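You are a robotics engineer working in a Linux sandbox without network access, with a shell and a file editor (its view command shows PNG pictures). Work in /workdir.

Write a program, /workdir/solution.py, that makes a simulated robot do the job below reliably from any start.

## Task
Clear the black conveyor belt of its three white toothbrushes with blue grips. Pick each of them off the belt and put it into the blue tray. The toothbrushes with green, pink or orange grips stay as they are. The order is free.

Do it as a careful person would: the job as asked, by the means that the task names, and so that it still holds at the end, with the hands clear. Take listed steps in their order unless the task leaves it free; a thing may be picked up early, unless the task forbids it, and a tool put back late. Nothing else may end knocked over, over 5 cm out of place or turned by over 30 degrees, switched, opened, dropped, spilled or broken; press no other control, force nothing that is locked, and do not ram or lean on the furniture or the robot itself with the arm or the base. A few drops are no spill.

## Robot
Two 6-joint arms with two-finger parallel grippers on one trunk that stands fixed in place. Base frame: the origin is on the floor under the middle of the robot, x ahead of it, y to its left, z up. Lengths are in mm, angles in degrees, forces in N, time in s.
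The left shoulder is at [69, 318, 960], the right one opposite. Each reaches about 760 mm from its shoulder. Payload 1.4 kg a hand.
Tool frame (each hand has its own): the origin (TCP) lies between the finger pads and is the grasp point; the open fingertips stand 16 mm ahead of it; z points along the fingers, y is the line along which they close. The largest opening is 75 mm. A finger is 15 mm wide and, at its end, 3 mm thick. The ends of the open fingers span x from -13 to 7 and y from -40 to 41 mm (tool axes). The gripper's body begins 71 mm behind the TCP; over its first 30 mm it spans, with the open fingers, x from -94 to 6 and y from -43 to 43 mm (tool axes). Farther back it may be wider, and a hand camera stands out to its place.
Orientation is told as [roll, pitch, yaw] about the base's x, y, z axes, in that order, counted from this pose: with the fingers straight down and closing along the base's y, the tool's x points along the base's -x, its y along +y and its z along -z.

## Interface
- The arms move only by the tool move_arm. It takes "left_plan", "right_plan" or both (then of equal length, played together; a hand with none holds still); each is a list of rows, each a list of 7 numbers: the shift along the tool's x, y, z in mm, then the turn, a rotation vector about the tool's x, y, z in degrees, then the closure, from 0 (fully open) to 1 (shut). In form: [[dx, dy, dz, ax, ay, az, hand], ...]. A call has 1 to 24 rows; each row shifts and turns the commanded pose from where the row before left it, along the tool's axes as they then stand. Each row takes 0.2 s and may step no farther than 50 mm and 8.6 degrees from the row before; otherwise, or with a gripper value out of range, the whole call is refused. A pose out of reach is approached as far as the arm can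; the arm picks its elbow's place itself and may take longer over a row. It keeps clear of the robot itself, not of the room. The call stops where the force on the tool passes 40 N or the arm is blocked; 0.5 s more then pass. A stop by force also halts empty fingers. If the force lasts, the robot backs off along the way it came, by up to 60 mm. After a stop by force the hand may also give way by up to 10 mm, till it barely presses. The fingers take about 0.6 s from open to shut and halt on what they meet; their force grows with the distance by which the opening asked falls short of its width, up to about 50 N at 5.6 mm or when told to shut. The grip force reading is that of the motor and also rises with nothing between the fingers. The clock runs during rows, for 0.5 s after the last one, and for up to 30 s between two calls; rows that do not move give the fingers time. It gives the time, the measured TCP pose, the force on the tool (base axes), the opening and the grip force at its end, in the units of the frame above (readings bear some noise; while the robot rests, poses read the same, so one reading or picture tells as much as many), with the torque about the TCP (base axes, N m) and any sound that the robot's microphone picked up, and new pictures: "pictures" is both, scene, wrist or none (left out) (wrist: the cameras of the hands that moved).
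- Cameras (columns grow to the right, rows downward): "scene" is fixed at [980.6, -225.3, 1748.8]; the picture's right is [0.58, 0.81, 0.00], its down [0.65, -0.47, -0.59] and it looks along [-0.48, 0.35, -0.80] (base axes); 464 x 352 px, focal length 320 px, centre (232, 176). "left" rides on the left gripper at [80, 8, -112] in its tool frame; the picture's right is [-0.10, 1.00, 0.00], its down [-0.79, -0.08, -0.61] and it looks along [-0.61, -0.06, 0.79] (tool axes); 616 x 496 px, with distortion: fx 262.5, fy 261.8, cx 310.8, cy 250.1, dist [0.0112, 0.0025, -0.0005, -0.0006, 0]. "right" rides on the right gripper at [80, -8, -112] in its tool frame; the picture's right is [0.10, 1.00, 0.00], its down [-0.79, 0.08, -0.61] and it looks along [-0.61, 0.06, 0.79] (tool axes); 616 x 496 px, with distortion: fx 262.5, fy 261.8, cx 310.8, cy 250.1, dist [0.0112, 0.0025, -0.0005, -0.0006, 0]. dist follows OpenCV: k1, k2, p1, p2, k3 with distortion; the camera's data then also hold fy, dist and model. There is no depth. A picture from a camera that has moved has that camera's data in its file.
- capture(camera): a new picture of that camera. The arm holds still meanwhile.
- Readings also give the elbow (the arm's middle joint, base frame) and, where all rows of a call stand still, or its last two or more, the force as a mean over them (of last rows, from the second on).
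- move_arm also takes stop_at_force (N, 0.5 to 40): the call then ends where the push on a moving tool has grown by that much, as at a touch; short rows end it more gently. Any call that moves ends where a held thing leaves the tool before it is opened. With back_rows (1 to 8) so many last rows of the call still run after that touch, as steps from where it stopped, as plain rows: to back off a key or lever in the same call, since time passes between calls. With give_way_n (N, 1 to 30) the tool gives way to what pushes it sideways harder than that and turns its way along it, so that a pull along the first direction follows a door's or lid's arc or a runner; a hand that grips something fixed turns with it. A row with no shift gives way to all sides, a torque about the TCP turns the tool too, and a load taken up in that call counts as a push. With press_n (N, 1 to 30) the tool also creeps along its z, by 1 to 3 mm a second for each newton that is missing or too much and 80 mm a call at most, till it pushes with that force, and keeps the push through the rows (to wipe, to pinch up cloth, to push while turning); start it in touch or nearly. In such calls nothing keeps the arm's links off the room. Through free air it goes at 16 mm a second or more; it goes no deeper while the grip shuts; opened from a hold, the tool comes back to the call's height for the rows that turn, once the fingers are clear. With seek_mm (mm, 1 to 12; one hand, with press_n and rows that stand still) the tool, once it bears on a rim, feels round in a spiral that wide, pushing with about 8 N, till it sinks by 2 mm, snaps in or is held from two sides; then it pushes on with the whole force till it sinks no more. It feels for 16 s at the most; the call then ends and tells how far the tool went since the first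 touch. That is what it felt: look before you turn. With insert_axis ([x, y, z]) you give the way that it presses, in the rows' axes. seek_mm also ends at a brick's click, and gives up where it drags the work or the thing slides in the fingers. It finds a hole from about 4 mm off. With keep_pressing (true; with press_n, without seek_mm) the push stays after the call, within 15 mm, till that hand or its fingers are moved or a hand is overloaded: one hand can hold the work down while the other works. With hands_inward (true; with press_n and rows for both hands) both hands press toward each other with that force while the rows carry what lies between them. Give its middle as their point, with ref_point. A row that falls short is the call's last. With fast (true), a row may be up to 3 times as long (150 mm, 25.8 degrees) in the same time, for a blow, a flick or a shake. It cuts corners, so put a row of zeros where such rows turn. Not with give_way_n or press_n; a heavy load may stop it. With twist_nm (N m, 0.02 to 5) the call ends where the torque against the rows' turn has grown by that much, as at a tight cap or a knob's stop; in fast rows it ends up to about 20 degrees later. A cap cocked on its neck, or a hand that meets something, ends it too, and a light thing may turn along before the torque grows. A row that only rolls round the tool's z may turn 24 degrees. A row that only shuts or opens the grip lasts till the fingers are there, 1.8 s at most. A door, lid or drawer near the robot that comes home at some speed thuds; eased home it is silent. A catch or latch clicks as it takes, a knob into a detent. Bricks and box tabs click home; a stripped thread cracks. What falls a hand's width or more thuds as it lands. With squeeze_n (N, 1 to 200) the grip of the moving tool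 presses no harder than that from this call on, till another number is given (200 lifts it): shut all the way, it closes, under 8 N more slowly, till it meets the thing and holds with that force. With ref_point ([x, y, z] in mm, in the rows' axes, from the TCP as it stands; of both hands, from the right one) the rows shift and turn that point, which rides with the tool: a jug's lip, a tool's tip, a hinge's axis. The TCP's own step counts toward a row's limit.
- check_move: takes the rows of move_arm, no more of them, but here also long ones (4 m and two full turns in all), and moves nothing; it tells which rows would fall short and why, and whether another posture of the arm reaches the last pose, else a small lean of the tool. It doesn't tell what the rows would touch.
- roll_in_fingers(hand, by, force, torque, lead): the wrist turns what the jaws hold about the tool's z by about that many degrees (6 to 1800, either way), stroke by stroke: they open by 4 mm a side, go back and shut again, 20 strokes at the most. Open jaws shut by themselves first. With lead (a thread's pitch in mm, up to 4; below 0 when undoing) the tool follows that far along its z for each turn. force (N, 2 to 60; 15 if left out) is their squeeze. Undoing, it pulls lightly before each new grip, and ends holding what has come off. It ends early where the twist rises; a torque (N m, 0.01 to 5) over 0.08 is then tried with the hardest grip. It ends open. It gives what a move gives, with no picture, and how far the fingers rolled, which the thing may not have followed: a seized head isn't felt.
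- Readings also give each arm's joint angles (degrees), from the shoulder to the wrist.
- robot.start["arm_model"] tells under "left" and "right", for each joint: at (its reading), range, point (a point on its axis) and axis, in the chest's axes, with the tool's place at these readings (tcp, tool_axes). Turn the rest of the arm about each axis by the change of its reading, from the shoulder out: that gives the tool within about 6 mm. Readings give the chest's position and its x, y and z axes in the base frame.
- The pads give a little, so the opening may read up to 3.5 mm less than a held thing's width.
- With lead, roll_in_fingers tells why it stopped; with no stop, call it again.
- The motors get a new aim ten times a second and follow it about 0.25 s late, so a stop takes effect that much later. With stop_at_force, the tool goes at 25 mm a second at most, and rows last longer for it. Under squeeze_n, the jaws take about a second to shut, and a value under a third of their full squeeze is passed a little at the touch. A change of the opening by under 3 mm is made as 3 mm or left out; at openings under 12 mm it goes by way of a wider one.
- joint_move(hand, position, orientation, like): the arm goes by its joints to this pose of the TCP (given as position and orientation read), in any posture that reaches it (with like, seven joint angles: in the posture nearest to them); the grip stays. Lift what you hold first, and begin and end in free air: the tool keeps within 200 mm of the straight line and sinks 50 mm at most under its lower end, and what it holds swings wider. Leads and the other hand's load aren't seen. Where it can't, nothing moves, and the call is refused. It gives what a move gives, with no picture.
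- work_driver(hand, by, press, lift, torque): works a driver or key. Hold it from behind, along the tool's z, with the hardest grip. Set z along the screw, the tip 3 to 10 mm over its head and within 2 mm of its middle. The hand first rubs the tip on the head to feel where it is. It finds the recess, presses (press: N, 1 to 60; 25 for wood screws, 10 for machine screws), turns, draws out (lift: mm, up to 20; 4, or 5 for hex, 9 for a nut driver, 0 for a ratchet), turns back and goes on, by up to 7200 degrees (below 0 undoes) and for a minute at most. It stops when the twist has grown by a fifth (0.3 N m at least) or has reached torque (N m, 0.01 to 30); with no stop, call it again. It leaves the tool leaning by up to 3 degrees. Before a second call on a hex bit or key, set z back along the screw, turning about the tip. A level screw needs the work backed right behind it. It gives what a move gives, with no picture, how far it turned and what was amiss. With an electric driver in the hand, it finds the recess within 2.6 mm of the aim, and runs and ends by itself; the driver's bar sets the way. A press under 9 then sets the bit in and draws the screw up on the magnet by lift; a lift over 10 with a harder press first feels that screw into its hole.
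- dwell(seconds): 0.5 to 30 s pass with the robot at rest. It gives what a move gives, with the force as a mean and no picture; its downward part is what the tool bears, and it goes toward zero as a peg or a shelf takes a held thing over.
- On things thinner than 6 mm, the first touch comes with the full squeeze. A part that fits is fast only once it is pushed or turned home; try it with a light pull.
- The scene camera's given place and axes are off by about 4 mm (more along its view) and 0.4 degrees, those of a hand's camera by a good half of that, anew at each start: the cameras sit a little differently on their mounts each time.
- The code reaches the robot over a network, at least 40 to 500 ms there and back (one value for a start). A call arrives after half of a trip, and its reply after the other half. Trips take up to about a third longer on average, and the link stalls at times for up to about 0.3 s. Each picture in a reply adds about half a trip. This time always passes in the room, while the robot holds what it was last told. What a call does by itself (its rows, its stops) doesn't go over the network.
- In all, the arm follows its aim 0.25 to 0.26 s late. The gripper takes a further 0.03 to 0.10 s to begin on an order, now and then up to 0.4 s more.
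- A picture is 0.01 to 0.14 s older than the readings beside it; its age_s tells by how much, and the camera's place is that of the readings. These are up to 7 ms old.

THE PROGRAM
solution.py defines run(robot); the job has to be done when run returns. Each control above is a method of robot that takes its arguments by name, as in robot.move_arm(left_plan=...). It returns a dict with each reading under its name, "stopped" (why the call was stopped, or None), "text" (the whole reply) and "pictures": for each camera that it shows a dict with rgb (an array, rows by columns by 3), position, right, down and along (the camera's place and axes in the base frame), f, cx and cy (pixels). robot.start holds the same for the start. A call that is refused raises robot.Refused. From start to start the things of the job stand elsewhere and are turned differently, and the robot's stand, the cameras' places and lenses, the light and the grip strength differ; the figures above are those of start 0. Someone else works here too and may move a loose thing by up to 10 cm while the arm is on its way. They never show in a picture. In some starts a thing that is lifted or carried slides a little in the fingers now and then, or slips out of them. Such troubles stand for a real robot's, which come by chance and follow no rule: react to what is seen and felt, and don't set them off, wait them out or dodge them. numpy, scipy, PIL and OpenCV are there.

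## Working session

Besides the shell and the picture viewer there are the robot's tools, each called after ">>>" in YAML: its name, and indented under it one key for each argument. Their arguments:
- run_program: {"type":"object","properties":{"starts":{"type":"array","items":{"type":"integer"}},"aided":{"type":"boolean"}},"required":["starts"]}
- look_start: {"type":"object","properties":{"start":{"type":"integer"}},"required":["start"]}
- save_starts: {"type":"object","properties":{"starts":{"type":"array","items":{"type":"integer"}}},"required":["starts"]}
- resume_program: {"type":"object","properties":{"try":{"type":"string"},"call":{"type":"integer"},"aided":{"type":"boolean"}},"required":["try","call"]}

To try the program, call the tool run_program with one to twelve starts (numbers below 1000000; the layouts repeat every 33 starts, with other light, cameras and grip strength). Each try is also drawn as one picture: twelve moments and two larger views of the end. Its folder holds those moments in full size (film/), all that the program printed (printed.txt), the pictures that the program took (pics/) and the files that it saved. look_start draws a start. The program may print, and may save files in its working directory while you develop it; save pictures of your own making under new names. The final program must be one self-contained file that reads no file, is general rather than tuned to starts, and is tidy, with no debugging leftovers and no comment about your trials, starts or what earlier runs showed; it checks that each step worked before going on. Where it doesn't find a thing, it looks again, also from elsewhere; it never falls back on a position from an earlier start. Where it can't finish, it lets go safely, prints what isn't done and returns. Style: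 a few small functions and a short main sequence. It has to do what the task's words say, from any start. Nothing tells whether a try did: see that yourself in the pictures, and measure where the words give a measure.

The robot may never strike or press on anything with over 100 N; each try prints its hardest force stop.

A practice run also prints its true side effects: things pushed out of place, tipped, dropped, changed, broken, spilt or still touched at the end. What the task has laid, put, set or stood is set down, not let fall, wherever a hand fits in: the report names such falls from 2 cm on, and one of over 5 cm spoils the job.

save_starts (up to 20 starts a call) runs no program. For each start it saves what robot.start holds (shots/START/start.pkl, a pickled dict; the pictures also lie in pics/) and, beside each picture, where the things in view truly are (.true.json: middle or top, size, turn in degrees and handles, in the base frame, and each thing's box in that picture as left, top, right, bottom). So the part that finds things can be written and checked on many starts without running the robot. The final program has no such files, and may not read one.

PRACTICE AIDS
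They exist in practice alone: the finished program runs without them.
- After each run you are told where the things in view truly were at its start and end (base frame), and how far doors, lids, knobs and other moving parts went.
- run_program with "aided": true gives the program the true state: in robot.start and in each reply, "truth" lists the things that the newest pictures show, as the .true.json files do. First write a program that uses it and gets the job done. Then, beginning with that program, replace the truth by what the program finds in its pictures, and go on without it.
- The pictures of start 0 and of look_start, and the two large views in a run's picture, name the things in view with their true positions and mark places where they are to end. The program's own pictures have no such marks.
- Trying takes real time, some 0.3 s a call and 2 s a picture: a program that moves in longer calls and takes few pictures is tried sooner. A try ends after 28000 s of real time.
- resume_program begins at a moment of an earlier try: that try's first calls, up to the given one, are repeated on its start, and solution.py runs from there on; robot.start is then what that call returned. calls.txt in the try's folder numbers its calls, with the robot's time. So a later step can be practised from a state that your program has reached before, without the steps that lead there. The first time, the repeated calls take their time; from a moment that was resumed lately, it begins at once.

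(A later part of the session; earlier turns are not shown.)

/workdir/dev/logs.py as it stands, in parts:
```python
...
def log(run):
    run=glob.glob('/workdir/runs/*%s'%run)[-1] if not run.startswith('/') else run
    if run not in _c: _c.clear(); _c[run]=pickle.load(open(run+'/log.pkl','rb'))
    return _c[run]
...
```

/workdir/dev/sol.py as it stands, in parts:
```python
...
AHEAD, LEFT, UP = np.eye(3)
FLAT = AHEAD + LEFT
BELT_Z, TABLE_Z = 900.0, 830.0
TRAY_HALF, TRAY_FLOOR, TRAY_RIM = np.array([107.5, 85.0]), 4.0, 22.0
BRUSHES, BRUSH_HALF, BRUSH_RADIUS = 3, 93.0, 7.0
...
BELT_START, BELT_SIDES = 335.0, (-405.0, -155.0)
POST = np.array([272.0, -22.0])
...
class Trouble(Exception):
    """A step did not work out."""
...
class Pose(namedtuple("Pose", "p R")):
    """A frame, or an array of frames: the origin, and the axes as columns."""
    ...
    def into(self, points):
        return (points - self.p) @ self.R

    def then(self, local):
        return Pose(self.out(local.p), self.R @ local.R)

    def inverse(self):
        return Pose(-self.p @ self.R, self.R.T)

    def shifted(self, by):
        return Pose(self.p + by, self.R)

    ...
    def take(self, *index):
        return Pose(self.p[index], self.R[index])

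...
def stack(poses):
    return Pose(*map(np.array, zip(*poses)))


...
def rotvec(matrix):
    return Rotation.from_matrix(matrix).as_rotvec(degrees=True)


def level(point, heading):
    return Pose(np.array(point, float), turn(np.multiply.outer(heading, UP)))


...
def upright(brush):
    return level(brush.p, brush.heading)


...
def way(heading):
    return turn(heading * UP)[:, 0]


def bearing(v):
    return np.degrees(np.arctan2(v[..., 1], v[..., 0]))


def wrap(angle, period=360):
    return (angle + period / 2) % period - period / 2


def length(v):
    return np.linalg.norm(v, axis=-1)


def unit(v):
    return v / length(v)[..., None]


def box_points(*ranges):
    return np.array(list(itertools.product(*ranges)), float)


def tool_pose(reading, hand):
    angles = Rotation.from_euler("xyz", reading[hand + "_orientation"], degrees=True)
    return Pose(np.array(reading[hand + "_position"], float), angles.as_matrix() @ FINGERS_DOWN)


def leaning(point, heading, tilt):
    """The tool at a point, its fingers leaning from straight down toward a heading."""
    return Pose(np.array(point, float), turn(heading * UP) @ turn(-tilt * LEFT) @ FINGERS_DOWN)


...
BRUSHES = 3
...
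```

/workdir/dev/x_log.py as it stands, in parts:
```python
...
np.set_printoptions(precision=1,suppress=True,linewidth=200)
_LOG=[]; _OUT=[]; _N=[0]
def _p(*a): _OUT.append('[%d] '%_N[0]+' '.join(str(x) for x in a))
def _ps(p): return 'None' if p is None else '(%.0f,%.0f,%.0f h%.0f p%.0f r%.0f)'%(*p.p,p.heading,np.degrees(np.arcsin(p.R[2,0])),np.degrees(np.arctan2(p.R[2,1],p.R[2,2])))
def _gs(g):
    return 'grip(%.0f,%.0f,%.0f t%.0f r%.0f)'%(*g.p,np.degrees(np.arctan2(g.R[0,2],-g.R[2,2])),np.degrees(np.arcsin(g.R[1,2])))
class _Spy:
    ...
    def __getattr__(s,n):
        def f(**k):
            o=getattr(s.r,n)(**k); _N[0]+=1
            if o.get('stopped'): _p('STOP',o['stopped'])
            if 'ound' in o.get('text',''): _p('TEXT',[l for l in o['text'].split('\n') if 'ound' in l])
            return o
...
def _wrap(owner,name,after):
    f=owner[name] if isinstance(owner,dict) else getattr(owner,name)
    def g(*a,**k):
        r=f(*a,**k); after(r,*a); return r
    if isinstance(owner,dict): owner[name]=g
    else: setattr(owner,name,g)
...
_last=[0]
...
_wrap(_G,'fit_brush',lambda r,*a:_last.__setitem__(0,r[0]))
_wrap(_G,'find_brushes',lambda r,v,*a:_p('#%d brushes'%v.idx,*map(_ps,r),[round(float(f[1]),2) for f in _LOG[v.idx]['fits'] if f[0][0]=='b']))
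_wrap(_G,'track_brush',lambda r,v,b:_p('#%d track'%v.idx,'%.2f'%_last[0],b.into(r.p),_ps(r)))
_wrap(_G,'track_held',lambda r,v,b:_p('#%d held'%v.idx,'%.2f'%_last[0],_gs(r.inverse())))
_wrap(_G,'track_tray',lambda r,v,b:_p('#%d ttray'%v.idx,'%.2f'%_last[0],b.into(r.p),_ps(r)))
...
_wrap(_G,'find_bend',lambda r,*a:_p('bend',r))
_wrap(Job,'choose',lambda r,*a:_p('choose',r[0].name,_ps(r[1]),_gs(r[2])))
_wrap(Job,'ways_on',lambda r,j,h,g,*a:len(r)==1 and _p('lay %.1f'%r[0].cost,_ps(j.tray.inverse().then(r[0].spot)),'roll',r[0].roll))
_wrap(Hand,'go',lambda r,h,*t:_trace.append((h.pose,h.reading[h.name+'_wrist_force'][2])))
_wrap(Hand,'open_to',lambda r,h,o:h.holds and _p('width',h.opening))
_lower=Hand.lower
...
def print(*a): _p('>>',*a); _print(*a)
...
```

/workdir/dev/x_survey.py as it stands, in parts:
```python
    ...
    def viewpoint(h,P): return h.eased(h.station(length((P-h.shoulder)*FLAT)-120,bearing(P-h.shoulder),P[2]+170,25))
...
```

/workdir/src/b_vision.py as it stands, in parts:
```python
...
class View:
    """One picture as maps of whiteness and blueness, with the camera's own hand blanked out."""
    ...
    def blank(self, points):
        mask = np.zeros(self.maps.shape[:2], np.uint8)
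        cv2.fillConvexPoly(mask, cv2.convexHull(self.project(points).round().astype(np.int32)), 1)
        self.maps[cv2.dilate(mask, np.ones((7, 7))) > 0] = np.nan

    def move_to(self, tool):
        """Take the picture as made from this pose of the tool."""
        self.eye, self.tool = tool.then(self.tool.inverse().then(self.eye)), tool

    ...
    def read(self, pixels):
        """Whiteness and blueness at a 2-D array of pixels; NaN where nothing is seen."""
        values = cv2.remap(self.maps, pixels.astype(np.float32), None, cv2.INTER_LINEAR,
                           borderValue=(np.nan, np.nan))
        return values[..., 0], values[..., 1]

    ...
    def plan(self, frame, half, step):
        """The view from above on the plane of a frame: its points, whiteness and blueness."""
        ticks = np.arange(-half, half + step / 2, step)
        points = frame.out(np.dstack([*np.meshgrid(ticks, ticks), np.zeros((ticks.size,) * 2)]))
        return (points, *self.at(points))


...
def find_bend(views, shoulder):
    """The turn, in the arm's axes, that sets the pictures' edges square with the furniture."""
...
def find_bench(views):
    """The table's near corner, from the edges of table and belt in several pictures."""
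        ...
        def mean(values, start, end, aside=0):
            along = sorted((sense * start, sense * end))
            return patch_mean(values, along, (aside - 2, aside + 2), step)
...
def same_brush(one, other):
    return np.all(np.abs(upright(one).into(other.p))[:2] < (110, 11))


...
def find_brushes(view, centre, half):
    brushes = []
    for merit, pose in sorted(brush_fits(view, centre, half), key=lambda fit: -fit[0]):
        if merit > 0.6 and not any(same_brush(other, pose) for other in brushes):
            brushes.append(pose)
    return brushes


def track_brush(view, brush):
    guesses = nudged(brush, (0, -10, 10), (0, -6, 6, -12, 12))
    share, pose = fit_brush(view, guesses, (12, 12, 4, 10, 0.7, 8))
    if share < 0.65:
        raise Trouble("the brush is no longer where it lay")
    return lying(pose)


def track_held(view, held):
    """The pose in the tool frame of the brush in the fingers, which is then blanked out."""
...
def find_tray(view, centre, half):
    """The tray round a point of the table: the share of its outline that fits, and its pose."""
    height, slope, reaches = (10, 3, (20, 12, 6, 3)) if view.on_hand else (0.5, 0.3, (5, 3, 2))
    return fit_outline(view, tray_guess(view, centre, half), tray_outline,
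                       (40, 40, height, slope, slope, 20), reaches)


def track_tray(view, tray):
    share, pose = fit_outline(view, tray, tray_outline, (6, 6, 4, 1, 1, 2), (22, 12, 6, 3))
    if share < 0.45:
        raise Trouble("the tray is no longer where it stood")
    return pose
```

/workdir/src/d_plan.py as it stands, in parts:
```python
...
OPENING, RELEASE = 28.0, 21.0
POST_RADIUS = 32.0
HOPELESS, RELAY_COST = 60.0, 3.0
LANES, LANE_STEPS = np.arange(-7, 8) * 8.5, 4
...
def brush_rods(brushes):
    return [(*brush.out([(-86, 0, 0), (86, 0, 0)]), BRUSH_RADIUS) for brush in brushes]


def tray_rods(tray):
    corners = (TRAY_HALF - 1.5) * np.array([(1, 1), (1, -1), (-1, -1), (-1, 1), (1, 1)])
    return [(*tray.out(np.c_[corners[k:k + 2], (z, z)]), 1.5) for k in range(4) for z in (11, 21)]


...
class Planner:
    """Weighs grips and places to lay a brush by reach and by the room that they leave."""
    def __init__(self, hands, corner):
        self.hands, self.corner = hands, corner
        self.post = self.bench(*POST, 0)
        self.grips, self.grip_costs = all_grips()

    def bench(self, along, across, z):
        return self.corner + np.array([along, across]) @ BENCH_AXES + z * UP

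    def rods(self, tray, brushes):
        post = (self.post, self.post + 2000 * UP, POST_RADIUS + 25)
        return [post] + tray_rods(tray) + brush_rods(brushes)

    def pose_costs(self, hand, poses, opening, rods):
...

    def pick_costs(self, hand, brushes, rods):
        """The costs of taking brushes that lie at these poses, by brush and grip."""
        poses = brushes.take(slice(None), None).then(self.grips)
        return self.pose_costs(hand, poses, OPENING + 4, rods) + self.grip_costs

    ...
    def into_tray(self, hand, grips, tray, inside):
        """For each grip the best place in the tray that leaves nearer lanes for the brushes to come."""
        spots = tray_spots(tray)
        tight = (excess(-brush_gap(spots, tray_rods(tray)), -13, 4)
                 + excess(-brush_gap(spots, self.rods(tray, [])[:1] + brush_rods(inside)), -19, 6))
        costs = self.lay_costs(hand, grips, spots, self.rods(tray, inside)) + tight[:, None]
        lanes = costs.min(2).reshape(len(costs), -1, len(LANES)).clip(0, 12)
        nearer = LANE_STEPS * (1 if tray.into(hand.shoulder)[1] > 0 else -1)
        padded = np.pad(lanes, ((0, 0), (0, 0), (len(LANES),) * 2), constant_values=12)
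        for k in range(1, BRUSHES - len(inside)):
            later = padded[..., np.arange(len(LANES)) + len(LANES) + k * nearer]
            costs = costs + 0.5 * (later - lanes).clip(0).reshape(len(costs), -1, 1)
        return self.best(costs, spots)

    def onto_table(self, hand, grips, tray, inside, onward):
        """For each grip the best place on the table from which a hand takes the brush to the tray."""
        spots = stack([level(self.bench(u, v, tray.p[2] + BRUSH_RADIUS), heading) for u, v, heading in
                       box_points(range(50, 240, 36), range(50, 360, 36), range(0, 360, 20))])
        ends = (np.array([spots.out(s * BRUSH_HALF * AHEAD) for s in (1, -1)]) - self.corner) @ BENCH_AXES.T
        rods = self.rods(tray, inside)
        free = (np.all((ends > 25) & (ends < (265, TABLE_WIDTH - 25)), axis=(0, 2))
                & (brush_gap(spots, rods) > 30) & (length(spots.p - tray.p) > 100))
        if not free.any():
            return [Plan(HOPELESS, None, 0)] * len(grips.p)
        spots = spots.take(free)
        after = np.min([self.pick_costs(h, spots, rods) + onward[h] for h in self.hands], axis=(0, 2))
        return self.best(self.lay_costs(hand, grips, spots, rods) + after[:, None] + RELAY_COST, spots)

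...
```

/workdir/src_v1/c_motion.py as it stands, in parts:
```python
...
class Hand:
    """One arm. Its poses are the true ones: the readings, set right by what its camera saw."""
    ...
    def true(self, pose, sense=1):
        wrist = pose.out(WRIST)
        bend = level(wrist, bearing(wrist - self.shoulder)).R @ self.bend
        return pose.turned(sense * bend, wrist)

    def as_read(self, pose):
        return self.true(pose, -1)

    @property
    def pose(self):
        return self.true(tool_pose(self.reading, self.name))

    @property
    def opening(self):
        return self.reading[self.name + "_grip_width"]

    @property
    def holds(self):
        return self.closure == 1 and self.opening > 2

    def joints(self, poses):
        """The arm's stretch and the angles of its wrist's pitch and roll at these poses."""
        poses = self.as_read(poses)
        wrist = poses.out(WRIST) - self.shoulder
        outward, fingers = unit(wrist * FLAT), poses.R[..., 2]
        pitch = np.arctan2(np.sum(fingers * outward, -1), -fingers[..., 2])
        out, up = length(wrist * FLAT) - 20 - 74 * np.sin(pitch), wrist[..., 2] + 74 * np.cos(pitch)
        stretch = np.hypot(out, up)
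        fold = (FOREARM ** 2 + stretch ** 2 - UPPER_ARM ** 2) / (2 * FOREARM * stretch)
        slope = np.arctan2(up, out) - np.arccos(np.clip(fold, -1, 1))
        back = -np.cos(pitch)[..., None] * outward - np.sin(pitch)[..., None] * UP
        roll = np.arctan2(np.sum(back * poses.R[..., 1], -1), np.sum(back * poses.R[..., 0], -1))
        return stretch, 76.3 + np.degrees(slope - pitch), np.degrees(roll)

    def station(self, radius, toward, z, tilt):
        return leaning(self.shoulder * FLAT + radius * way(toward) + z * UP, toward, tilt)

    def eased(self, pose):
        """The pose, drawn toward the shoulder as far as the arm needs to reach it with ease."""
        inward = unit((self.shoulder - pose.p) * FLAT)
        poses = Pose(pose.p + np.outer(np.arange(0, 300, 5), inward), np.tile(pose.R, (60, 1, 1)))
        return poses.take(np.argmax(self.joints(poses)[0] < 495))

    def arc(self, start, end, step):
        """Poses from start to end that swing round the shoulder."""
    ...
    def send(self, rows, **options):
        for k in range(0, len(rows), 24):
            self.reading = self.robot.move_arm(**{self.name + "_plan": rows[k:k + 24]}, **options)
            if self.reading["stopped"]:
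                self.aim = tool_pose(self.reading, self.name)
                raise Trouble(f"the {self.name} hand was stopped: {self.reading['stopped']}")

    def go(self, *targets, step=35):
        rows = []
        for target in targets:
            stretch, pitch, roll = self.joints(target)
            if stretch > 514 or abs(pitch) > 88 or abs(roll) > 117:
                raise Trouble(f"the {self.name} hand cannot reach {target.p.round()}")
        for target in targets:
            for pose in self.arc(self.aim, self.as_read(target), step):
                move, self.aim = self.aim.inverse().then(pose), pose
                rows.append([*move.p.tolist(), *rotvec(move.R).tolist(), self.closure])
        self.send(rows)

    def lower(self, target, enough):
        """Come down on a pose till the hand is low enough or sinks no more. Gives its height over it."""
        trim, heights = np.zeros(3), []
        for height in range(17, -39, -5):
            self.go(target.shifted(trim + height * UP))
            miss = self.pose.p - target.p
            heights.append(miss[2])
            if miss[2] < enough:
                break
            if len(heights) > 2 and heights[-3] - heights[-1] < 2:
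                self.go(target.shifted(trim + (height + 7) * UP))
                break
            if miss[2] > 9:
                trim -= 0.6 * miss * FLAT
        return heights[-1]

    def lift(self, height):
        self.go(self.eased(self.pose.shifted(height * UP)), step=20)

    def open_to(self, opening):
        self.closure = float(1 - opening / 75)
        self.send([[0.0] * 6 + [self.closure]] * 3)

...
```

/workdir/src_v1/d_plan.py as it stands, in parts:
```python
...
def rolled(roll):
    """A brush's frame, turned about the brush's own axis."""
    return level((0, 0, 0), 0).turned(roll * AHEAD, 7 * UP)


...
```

View /tmp/o.png

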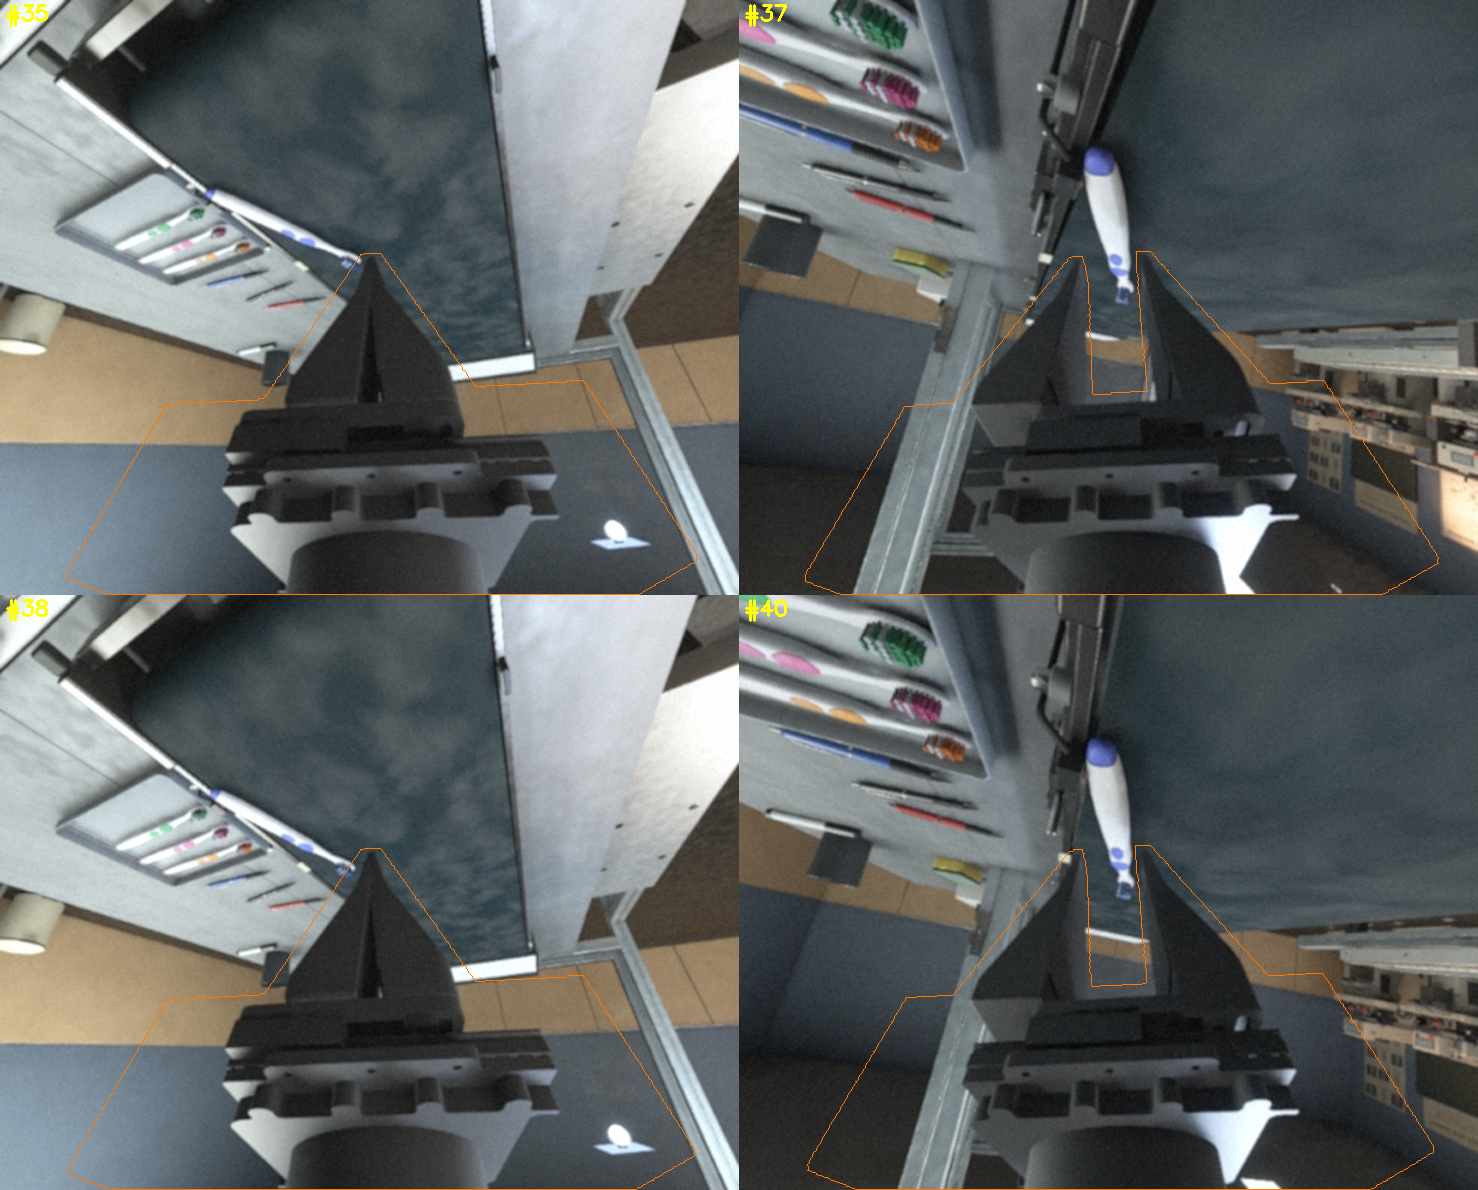

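```bash
cd /workdir && python - <<'E'
p='src/c_motion.py'; s=open(p).read()
a=s.index('    def go(self'); b=s.index('    def lift')
s=s[:a]+'''    def go(self, *targets, step=35):
        for target in targets:
            stretch, pitch, roll = self.joints(target)
            if stretch > 514 or abs(pitch) > 88 or abs(roll) > 117:
                raise Trouble(f"the {self.name} hand cannot reach {target.p.round()}")
        rows = []
        for target in targets:
            for pose in self.arc(self.aim, self.as_read(target), step):
                move, self.aim = self.aim.inverse().then(pose), pose
                rows.append([*move.p.tolist(), *rotvec(move.R).tolist(), self.closure])
        self.send(rows)
        miss = self.aim.inverse().then(tool_pose(self.reading, self.name))
        if length(miss.p) > 40 or length(rotvec(miss.R)) > 12:
            self.aim = self.aim.then(miss)
            raise Trouble(f"the {self.name} hand fell short of its aim")

    def lower(self, target, enough):
        """Come down on a pose till the hand is low enough or sinks no more. Gives how high it is."""
        trim, heights = (self.true(self.aim).p - self.pose.p) * UP, []
        for height in range(18, -43, -5):
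            self.go(target.shifted(trim + height * UP))
            miss = self.pose.p - target.p
            heights.append(miss[2])
            steps = 2 if miss[2] < 6 else 3
            if miss[2] < enough:
                break
            if len(heights) > steps and heights[-1 - steps] - miss[2] < 2:
                self.go(target.shifted(trim + (height + 5 * steps - 3) * UP))
                break
            if miss[2] > 9:
                trim -= 0.6 * miss * FLAT
        return heights[-1]

'''+s[b:]
s=s.replace('''        self.go(self.eased(self.pose.shifted(height * UP)), step=20)''','''        self.go(self.eased(self.pose.shifted(height * UP)), step=20)''')
open(p,'w').write(s)

p='src/b_vision.py'; s=open(p).read()
s=s.replace('''    if share < 0.45:
        raise Trouble("the tray is''','''    if share < 0.45 or (share < 0.9 and find_tray(view, tray.p, 130)[0] > share + 0.1):
        raise Trouble("the tray is''')
open(p,'w').write(s)

p='src/d_plan.py'; s=open(p).read()
s=s.replace('''    def rods(self, tray, brushes):
        post = (self.post, self.post + 2000 * UP, POST_RADIUS + 25)
        return [post] + tray_rods(tray) + brush_rods(brushes)
''','''    def rods(self, tray, brushes):
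        return [self.post_rod] + tray_rods(tray) + brush_rods(brushes)
''')
s=s.replace('''        self.post = self.bench(*POST, 0)
''','''        self.post = self.bench(*POST, 0)
        self.post_rod = self.post, self.post + 2000 * UP, POST_RADIUS + 25
''')
s=s.replace("self.rods(tray, [])[:1] + brush_rods(inside)","[self.post_rod] + brush_rods(inside)")
s=s.replace('''    def pick_costs(''','''    def viewpoint(self, hand, point):
        """A pose from which the fingers point at a place, as steeply as reach and room allow."""
        tilts = np.arange(20, 61, 5)
        poses = stack([leaning(point, bearing(point - hand.shoulder), tilt) for tilt in tilts])
        poses = poses.shifted(-(170 + 2 * tilts[:, None]) * poses.R[..., 2])
        return poses.take(np.argmin(self.pose_costs(hand, poses, OPENING, [self.post_rod]) + tilts / 25))

    def pick_costs(''')
open(p,'w').write(s)
E
cat > src/e_job.py <<'E'


# ---------------------------------------------------------------- the job

PARKED = {"left": 35, "right": -5}
MOST_STEPS, MOST_SETBACKS = 40, 12


def in_tray(tray, brush):
    ends = tray.into(brush.out(np.outer((-BRUSH_HALF, BRUSH_HALF), AHEAD)))
    return np.all(np.abs(ends[:, :2]) < TRAY_HALF + 2)


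def survey(hand, bearings):
    """Look round from near the shoulder, and learn how the hand sits off its readings."""
    hand.bend = np.zeros(3)
    hand.go(hand.pose.shifted(max(0, BELT_Z + 75 - hand.pose.p[2]) * UP))
    hand.open_to(0)
    views = []
    for toward in bearings:
        hand.go(hand.station(220, toward, 1040, 25))
        views.append(hand.look())
    hand.bend = find_bend(views, hand.shoulder)
    for view in views:
        view.move_to(hand.true(view.tool))
    hand.go(hand.station(220, PARKED[hand.name], 1020, 25))
    return views


class Job:
    """What is known of the workplace, and the steps of the work."""

    def __init__(self, robot):
        self.scene = View(robot.start, "scene")
        self.left, self.right = self.hands = Hand(robot, "left"), Hand(robot, "right")
        self.plan = self.tray = self.tray_seen_by = self.busy = None
        self.contents, self.counted, self.leads, self.shaken = [], 0, [], False

    @property
    def inside(self):
        return [self.tray.then(brush) for brush in self.contents]

    def on_table(self, across):
        return self.plan.bench(120, across, TABLE_Z)

    def on_belt(self, along):
        return self.plan.bench(along, np.mean(BELT_SIDES), BELT_Z)

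    def get_bearings(self):
        views = survey(self.right, (45, 5)) + survey(self.left, (35, -10))
        self.plan = Planner(self.hands, find_bench(views + [self.scene]))
        self.tray = find_tray(self.scene, self.on_table(200), 280)[1]
        if not self.note_tray(self.left, views[-1]):
            self.leads = self.table_places(self.left)

    def park(self):
        if self.busy:
            self.travel(self.busy, self.busy.station(220, PARKED[self.busy.name], 1020, 25))
            self.busy = None

    def past_post(self, hand, point):
        """The angle by which a point lies on the belt's side of the post, seen from a shoulder."""
        return bearing(point - hand.shoulder) - bearing(self.plan.post - hand.shoulder)

    def travel(self, hand, target):
        """Go to a pose in free air, the other arm out of the way, drawn in to pass the post."""
        if hand is not self.busy:
            self.park()
            self.busy = hand
        post = (self.plan.post - hand.shoulder) * FLAT
        sides = [self.past_post(hand, pose.p) for pose in (hand.pose, target)]
        drawn_in = [hand.station(min(220, length(post) - 215),
                                 bearing(post) + np.sign(side) * max(abs(side), 28), 1020, 25)
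                    for side in sides if sides[0] * sides[1] < 0]
        hand.go(*drawn_in, target)

    def look(self, hand, point):
        self.travel(hand, self.plan.viewpoint(hand, point))
        view = hand.look()
        if hand.holds:
            hand.held = track_held(view, hand.held)
        return view

    def note_tray(self, hand, view):
        share, tray = find_tray(view, self.on_table(200), 280)
        if share > 0.8:
            flipped = abs(wrap(tray.heading - self.tray.heading)) > 90
            self.tray, self.tray_seen_by = tray.then(level((0, 0, 0), 180 * flipped)), hand
        return share > 0.8

    def table_places(self, hand):
        return [(hand, point) for point in
                (self.tray.p * FLAT + TABLE_Z * UP, self.on_table(110), self.on_table(290))]

    def loose_brushes(self, hand, point):
        """Look at a place. Notes what lies in the tray, and gives the brushes outside it."""
        view = self.look(hand, point)
        if point[2] < BELT_Z - 30 and self.note_tray(hand, view):
            point = point * FLAT + (self.tray.p[2] + TRAY_FLOOR / 2) * UP
        brushes = find_brushes(view, point, 230)
        seen = [brush for brush in brushes if in_tray(self.tray, brush)]
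        unseen = [old for old in self.inside if all(length(old.p - new.p) > 20 for new in brushes)]
        self.contents = [self.tray.inverse().then(brush) for brush in seen + unseen]
        self.counted = max(self.counted, len(seen))
        return [brush for brush in brushes if not in_tray(self.tray, brush)]

    def places(self):
        """Where to look: at the leads, at the belt and, while a brush is missing, all round."""
        yield from self.leads + [(self.left, self.on_belt(500))]
        for place in ([(self.left, self.on_belt(along)) for along in (400, 620)]
                      + self.table_places(self.left) + self.table_places(self.right)):
            if self.counted < BRUSHES:
                yield place

    def ways_on(self, hand, grips, onward):
        """For each grip the better of laying the brush in the tray, or on the table on its way."""
        direct = self.plan.into_tray(hand, grips, self.tray, self.inside)
        relayed = self.plan.onto_table(hand, grips, self.tray, self.inside, onward)
        return [min(pair, key=lambda plan: plan.cost) for pair in zip(direct, relayed)]

    def onward(self):
        return {hand: np.array([plan.cost for plan in
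                                self.plan.into_tray(hand, self.plan.grips, self.tray, self.inside)])
                for hand in self.hands}

    def choose(self, brushes):
        """The hand, brush and grip with which a brush gets to the tray most easily."""
        onward, options = self.onward(), []
        for hand in self.hands:
            later = [plan.cost for plan in self.ways_on(hand, self.plan.grips, onward)]
            for brush in brushes:
                rods = self.plan.rods(self.tray, self.inside + [b for b in brushes if b is not brush])
                costs = self.plan.pick_costs(hand, stack([upright(brush)]), rods)[0] + later
                options.append((costs.min(), hand, brush, costs.argmin()))
        cost, *choice = min(options, key=lambda option: option[0])
        if cost >= HOPELESS:
            raise Trouble("no hand can get that brush to the tray")
        return choice

    def pick(self, hand, brush, number):
        grip = self.plan.grips.take(number)
        self.plan.grip_costs[number] += FAILED_GRIP_COST
        hand.open_to(OPENING)
        for height in (65, 28):
            self.travel(hand, hand.eased(upright(brush).then(grip).shifted(height * UP)))
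            brush = track_brush(hand.look(), brush)
        if hand.lower(upright(brush).then(grip), -12) > 11:
            raise Trouble("the fingers came down on something")
        hand.open_to(0)
        held = hand.pose.inverse().then(brush)
        hand.held, self.counted = held.shifted(-held.p * LEFT), 0
        hand.lift(20)
        hand.lift(45)
        if not hand.holds:
            raise Trouble("the brush did not stay in the fingers")
        self.plan.grip_costs[number] -= FAILED_GRIP_COST

    def lay(self, hand, plan):
        if plan.cost >= HOPELESS:
            raise Trouble("there is no place to lay the brush")
        to_tray = in_tray(self.tray, plan.spot)
        place = self.tray.inverse().then(plan.spot)

        def target():
            return self.tray.then(place).then(rolled(plan.roll)).then(hand.grip)

        for height in (70, 34):
            self.travel(hand, hand.eased(target().shifted(height * UP)))
            view = hand.look()
            hand.held = track_held(view, hand.held)
            if to_tray:
                self.tray = track_tray(view, self.tray)
        if hand.lower(target(), 4.5) > 14:
            raise Trouble("the brush came down on something")
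        hand.open_to(RELEASE)
        hand.held, self.contents = None, self.contents + [place] * bool(to_tray)
        self.leads = [(hand, (self.tray if to_tray else plan.spot).p * FLAT + TABLE_Z * UP)]
        hand.go(Pose(hand.pose.out(-18 * UP), hand.pose.R))
        hand.lift(50)
        hand.open_to(0)

    def deliver(self, hand):
        if self.tray_seen_by is not hand:
            if not any(self.note_tray(hand, self.look(*place)) for place in self.table_places(hand)):
                raise Trouble("the blue tray is not to be seen")
        self.lay(hand, self.ways_on(hand, stack([hand.grip]), self.onward())[0])

    def fetch(self):
        """Look for a brush outside the tray and take it. False if there is none."""
        for seer, point in self.places():
            brushes = self.loose_brushes(seer, point)
            if brushes:
                hand, brush, grip = self.choose(brushes)
                self.leads = [(hand, brush.p * FLAT + point * UP)]
                if hand is seer:
                    self.pick(hand, brush, grip)
                return True
        return False

    def recover(self):
        """After a setback: get clear, and note where a lost brush may lie."""
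        hand, self.shaken = self.busy, False
        if hand and self.past_post(hand, hand.pose.p) < 0:
            self.tray_seen_by = None
            if hand.held and not hand.holds:
                self.leads = self.table_places(hand)
        if hand and not hand.holds:
            hand.held = None
        if hand and hand.pose.p[2] < 980:
            hand.lift(40)

    def step(self):
        """Do the next thing. False once there is nothing left to do."""
        if self.shaken:
            self.recover()
        if self.plan is None:
            self.get_bearings()
        if self.busy and self.busy.holds:
            self.deliver(self.busy)
            return True
        return self.fetch()

    def leave(self):
        """Lay on the table what a hand still holds, and draw back."""
        hand = self.busy
        if hand and hand.holds:
            anywhere = dict.fromkeys(self.hands)
            self.lay(hand, self.plan.onto_table(hand, stack([hand.grip]), self.tray, self.inside, anywhere)[0])
        self.park()


def run(robot):
    job, setbacks = Job(robot), 0
    for _ in range(MOST_STEPS):
        try:
            if setbacks > MOST_SETBACKS or not job.step():
                break
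        except (Trouble, robot.Refused) as trouble:
            print("Setback:", trouble)
            job.shaken, setbacks = True, setbacks + 1
    try:
        job.leave()
    except (Trouble, robot.Refused) as trouble:
        print("Could not draw back:", trouble)
    if job.counted < BRUSHES:
        print(f"Not done: only {job.counted} of the {BRUSHES} brushes were seen in the tray.")
    else:
        print("Done: the brushes lie in the blue tray.")
E
python - <<'E'
p='/workdir/src/c_motion.py'; s=open(p).read()
s=s.replace('''    def joints(self, poses):''','''    @property
    def grip(self):
        """The tool's pose in the frame of the brush that it holds, the brush's roll left out."""
        along = self.held.R[:, 0]
        side = unit(np.cross(along, UP))
        return Pose(self.held.p, np.c_[along, side, np.cross(along, side)]).inverse()

    def joints(self, poses):''')
s=s.replace("return self.closure == 1 and self.opening > 2","return self.held is not None and self.opening > 2")
open(p,'w').write(s)
p='/workdir/src/d_plan.py'; s=open(p).read()
s=s.replace("HOPELESS, RELAY_COST = 60.0, 3.0","HOPELESS, RELAY_COST, FAILED_GRIP_COST = 60.0, 3.0, 0.7")
s=s.replace('''        after = np.min([self.pick_costs(h, spots, rods) + onward[h] for h in self.hands], axis=(0, 2))
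''','''        after = np.zeros(len(spots.p))
        if onward:
            after = np.min([self.pick_costs(h, spots, rods) + onward[h] for h in onward], axis=(0, 2))
''')
s=s.replace("def onto_table(self, hand, grips, tray, inside, onward):","def onto_table(self, hand, grips, tray, inside, onward=None):")
open(p,'w').write(s)
p='/workdir/src/e_job.py'; s=open(p).read()
s=s.replace('''            anywhere = dict.fromkeys(self.hands)
            self.lay(hand, self.plan.onto_table(hand, stack([hand.grip]), self.tray, self.inside, anywhere)[0])
''','''            self.lay(hand, self.plan.onto_table(hand, stack([hand.grip]), self.tray, self.inside)[0])
''')
open(p,'w').write(s)
p='/workdir/dev/x_log.py'; s=open(p).read()
s=s.replace("""_wrap(_G,'find_brushes',lambda r,v,*a:_p('#%d brushes'%v.idx,*map(_ps,r),[round(float(f[1]),2) for f in _LOG[v.idx]['fits'] if f[0][0]=='b']))""",
"""_bf=brush_fits; _M=[]
def brush_fits(*a):
    _M[:]=list(_bf(*a)); return list(_M)
def _fb(r,v,c,*a):
    B=[]
    for m,q in sorted(_M,key=lambda f:-f[0]):
        if m>.45 and not any(same_brush(o[1],q) for o in B): B.append((m,q))
    _LOG[v.idx]['fits']=[f for f in _LOG[v.idx]['fits'] if f[0][0]!='b']+[('brush_outline',m+.08,tuple(q),tuple(q)) for m,q in B]; _LOG[v.idx]['centre']=c
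    _p('#%d brushes'%v.idx,*['%.2f%s'%(m,_ps(q)) for m,q in B])
_wrap(_G,'find_brushes',_fb)""")
s=s.replace("""_wrap(Job,'choose',lambda r,*a:_p('choose',r[0].name,_ps(r[1]),_gs(r[2])))""","""_wrap(Job,'choose',lambda r,j,*a:_p('choose',r[0].name,_ps(r[1]),_gs(j.plan.grips.take(r[2]))))""")
s=s.replace("""_wrap(Hand,'open_to',lambda r,h,o:h.holds and _p('width',h.opening))""","""_wrap(Hand,'open_to',lambda r,h,o:o==0 and h.opening>2 and _p('width',h.opening))""")
s=s.replace("""_p('#%d held'%v.idx,'%.2f'%_last[0],_gs(r.inverse()))""","""_p('#%d held'%v.idx,'%.2f'%_last[0],_gs(r.inverse()),'w',_LOG[v.idx]['reading'][_LOG[v.idx]['hand']+'_grip_width'])""")
s=s.replace("""            if o.get('stopped'): _p('STOP',o['stopped'])""","""            _W.append((o['left_grip_width'],o['right_grip_width']))
            if o.get('stopped'): _p('STOP',o['stopped'][:70],_W[-5:],o['left_position'],o['right_position'])""")
s=s.replace("_LOG=[];","_W=[]; _LOG=[];")
open(p,'w').write(s)
E
dev/mk.sh; cat > /tmp/a.py <<'E'
import sys; sys.path.insert(0,'/workdir/dev')
from logs import *
rng=np.random.default_rng(0)
for run,idx in (('012_start6',(8,9,15,23)),('012_start0',(32,33)),('012_start25',(18,19,33))):
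  for i in idx:
    v=view(run,i); t=Pose(*[f for f in v.log['fits'] if f[0][0]=='t'][-1][3])
    hp=sol.track_held
    # blank the held brush roughly
    b=Pose(*[f for f in v.log['fits'] if f[0][0]=='b'][-1][3]); v.blank(b.out(box_points((-96,96),(-9,9),(-2,20))))
    out=[]
    for d in [(0,0),(30,0),(-30,0),(60,3),(-60,3),(100,-5),(-100,0),(0,30),(0,-50),(40,40),(8,8)]:
        try: r=track_tray(v,t.then(level((*d,0),0))); e=length(r.p-t.p); out.append('ok' if e<6 else 'BAD%.0f'%e)
        except Trouble: out.append('T')
    print(run,i,out)
E
python /tmp/a.py
```

```text
012_start6 8 ['ok', 'ok', 'ok', 'T', 'T', 'T', 'T', 'T', 'T', 'T', 'ok']
012_start6 9 ['ok', 'ok', 'T', 'T', 'T', 'T', 'T', 'T', 'T', 'T', 'ok']
012_start6 15 ['ok', 'ok', 'ok', 'T', 'T', 'T', 'T', 'T', 'T', 'T', 'ok']
012_start6 23 ['ok', 'ok', 'T', 'T', 'T', 'T', 'T', 'T', 'T', 'T', 'ok']
012_start0 32 ['ok', 'T', 'T', 'T', 'T', 'T', 'T', 'ok', 'T', 'T', 'ok']
012_start0 33 ['ok', 'T', 'T', 'T', 'T', 'T', 'T', 'ok', 'T', 'T', 'ok']
012_start25 18 ['ok', 'T', 'T', 'T', 'T', 'T', 'T', 'T', 'T', 'T', 'ok']
012_start25 19 ['ok', 'T', 'BAD14', 'T', 'T', 'T', 'T', 'T', 'T', 'T', 'ok']
012_start25 33 ['ok', 'T', 'BAD30', 'T', 'T', 'T', 'T', 'T', 'T', 'T', 'ok']
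```

>>> run_program:
  starts: [0,1,2,3,4,5]

```text
start 0: the program ran to its end; ended at 478 s after 234 calls; force stops 0; side effects: done tray was pushed out of place; brush is still touched; blank toothbrush was let fall 3 cm into its place; picture: runs/013_start0/film.png
truly, at the start (base frame, mm): blank toothbrush middle [552.0, 481.0, 909.0], turned 45.0 degrees; blue tray middle [705.0, -73.0, 841.0], turned -117.0 degrees; blank toothbrush middle [515.0, 528.0, 909.0], turned -150.0 degrees; blank toothbrush middle [436.0, 622.0, 909.0], turned 59.0 degrees
truly, at the end (base frame, mm): blank toothbrush middle [756.0, -46.0, 843.0], turned -46.0 degrees; blue tray middle [759.0, -55.0, 841.0], turned -131.0 degrees; blank toothbrush middle [515.0, 528.0, 909.0], turned -150.0 degrees; blank toothbrush middle [537.0, -96.0, 851.0], turned -47.0 degrees; blank green-grip toothbrush middle [712.0, 265.0, 843.0], turned 135.0 degrees; grey tray middle [727.0, 277.0, 841.0], turned 45.0 degrees; blank pink-grip toothbrush middle [743.0, 288.0, 843.0], turned 135.0 degrees
Setback: the brush is no longer where it lay
Setback: the brush came down on something
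Setback: the brush came down on something
Setback: the right hand fell short of its aim
Setback: the right hand fell short of its aim
Setback: the right hand fell short of its aim
Setback: the right hand fell short of its aim
Setback: the right hand fell short of its aim
Setback: the right hand fell short of its aim
Setback: the brush came down on something
Setback: the right hand fell short of its aim
Setback: the right hand cannot reach [688.  -5. 851.]
Setback: the right hand fell short of its aim
Could not draw back: the right hand fell short of its aim
Not done: only 0 of the 3 brushes were seen in the tray.

start 1: the program ran to its end; ended at 401 s after 164 calls; force stops 0; side effects: none; picture: runs/013_start1/film.png
truly, at the start (base frame, mm): blank toothbrush middle [574.0, 506.0, 909.0], turned -133.0 degrees; blue tray middle [518.0, 12.0, 841.0], turned -150.0 degrees; blank toothbrush middle [384.0, 571.0, 909.0], turned 37.0 degrees; blank toothbrush middle [486.0, 537.0, 909.0], turned 24.0 degrees
truly, at the end (base frame, mm): blank toothbrush middle [468.0, -10.0, 840.0], turned 121.0 degrees; blue tray middle [519.0, 8.0, 841.0], turned -150.0 degrees; blank toothbrush middle [508.0, -5.0, 843.0], turned -60.0 degrees; blank toothbrush middle [538.0, 14.0, 843.0], turned -61.0 degrees; blank green-grip toothbrush middle [621.0, 286.0, 843.0], turned 135.0 degrees
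Setback: the brush is no longer where it lay
Setback: the brush is no longer where it lay
Setback: the brush is no longer where it lay
Not done: only 2 of the 3 brushes were seen in the tray.

start 2: the program ran to its end; ended at 263 s after 138 calls; force stops 0; side effects: none; picture: runs/013_start2/film.png
truly, at the start (base frame, mm): blank toothbrush middle [547.0, 427.0, 909.0], turned 42.0 degrees; blue tray middle [584.0, -55.0, 841.0], turned -159.0 degrees; blank toothbrush middle [509.0, 453.0, 909.0], turned 45.0 degrees; blank toothbrush middle [483.0, 500.0, 909.0], turned 37.0 degrees
truly, at the end (base frame, mm): blank toothbrush middle [539.0, -84.0, 843.0], turned -69.0 degrees; blue tray middle [581.0, -58.0, 841.0], turned -159.0 degrees; blank toothbrush middle [567.0, -74.0, 843.0], turned -70.0 degrees; blank toothbrush middle [599.0, -61.0, 843.0], turned -71.0 degrees
truly, parts that move: printer shuttle slides from 0 (shut) to 190 (open) mm: 0 at the start, 0 to 0 on the way, 0 at the end; printer-side guard door turns from 0 (shut) to 100 (open) degrees: 100 at the start, 100 to 100 on the way, 100 at the end
Setback: the brush came down on something
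Done: the brushes lie in the blue tray.

start 3: the program ran to its end; ended at 369 s after 178 calls; force stops 0; side effects: none; picture: runs/013_start3/film.png
truly, at the start (base frame, mm): blank toothbrush middle [533.0, 492.0, 909.0], turned -138.0 degrees; blue tray middle [611.0, -58.0, 841.0], turned 76.0 degrees; blank toothbrush middle [408.0, 564.0, 909.0], turned -134.0 degrees; blank toothbrush middle [431.0, 530.0, 909.0], turned 45.0 degrees
truly, at the end (base frame, mm): blank toothbrush middle [604.0, -22.0, 843.0], turned 172.0 degrees; blue tray middle [604.0, -54.0, 841.0], turned 79.0 degrees; blank toothbrush middle [587.0, -104.0, 843.0], turned 172.0 degrees; blank toothbrush middle [612.0, -67.0, 843.0], turned -10.0 degrees
Setback: the brush came down on something
Setback: the brush came down on something
Setback: the tray is no longer where it stood
Setback: the blue tray is not to be seen
Setback: the brush came down on something
Done: the brushes lie in the blue tray.

start 4: the program ran to its end; ended at 487 s after 239 calls; force stops 0; side effects: none; picture: runs/013_start4/film.png
truly, at the start (base frame, mm): blank toothbrush middle [516.0, 445.0, 909.0], turned 45.0 degrees; blue tray middle [614.0, -158.0, 841.0], turned 9.0 degrees; blank toothbrush middle [547.0, 537.0, 909.0], turned 46.0 degrees; blank toothbrush middle [507.0, 544.0, 909.0], turned -138.0 degrees; blank green-grip toothbrush middle [686.0, 220.0, 843.0], turned 135.0 degrees; grey tray middle [701.0, 232.0, 841.0], turned 45.0 degrees; blank pink-grip toothbrush middle [717.0, 243.0, 843.0], turned 135.0 degrees; blank orange-grip toothbrush middle [742.0, 272.0, 843.0], turned 134.0 degrees; pen middle [808.0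, 317.0, 835.0], turned 129.0 degrees
truly, at the end (base frame, mm): blank toothbrush middle [627.0, -151.0, 843.0], turned 99.0 degrees; blue tray middle [612.0, -158.0, 841.0], turned 9.0 degrees; blank toothbrush middle [592.0, -155.0, 843.0], turned 100.0 degrees; blank toothbrush middle [556.0, -165.0, 843.0], turned -80.0 degrees
Setback: the brush is no longer where it lay
Done: the brushes lie in the blue tray.

start 5: the program ran to its end; ended at 373 s after 191 calls; force stops 0; side effects: none; picture: runs/013_start5/film.png
truly, at the start (base frame, mm): blank toothbrush middle [494.0, 474.0, 909.0], turned -151.0 degrees; blue tray middle [624.0, -55.0, 841.0], turned 7.0 degrees; blank toothbrush middle [473.0, 532.0, 909.0], turned 46.0 degrees; blank toothbrush middle [379.0, 574.0, 909.0], turned 37.0 degrees
truly, at the end (base frame, mm): blank toothbrush middle [671.0, -43.0, 843.0], turned 100.0 degrees; blue tray middle [618.0, -51.0, 841.0], turned 8.0 degrees; blank toothbrush middle [619.0, -56.0, 843.0], turned -95.0 degrees; blank toothbrush middle [565.0, -62.0, 843.0], turned -83.0 degrees
Setback: the tray is no longer where it stood
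Setback: the brush is no longer where it lay
Setback: the left hand fell short of its aim
Setback: the left hand fell short of its aim
Setback: the tray is no longer where it stood
Done: the brushes lie in the blue tray.
```

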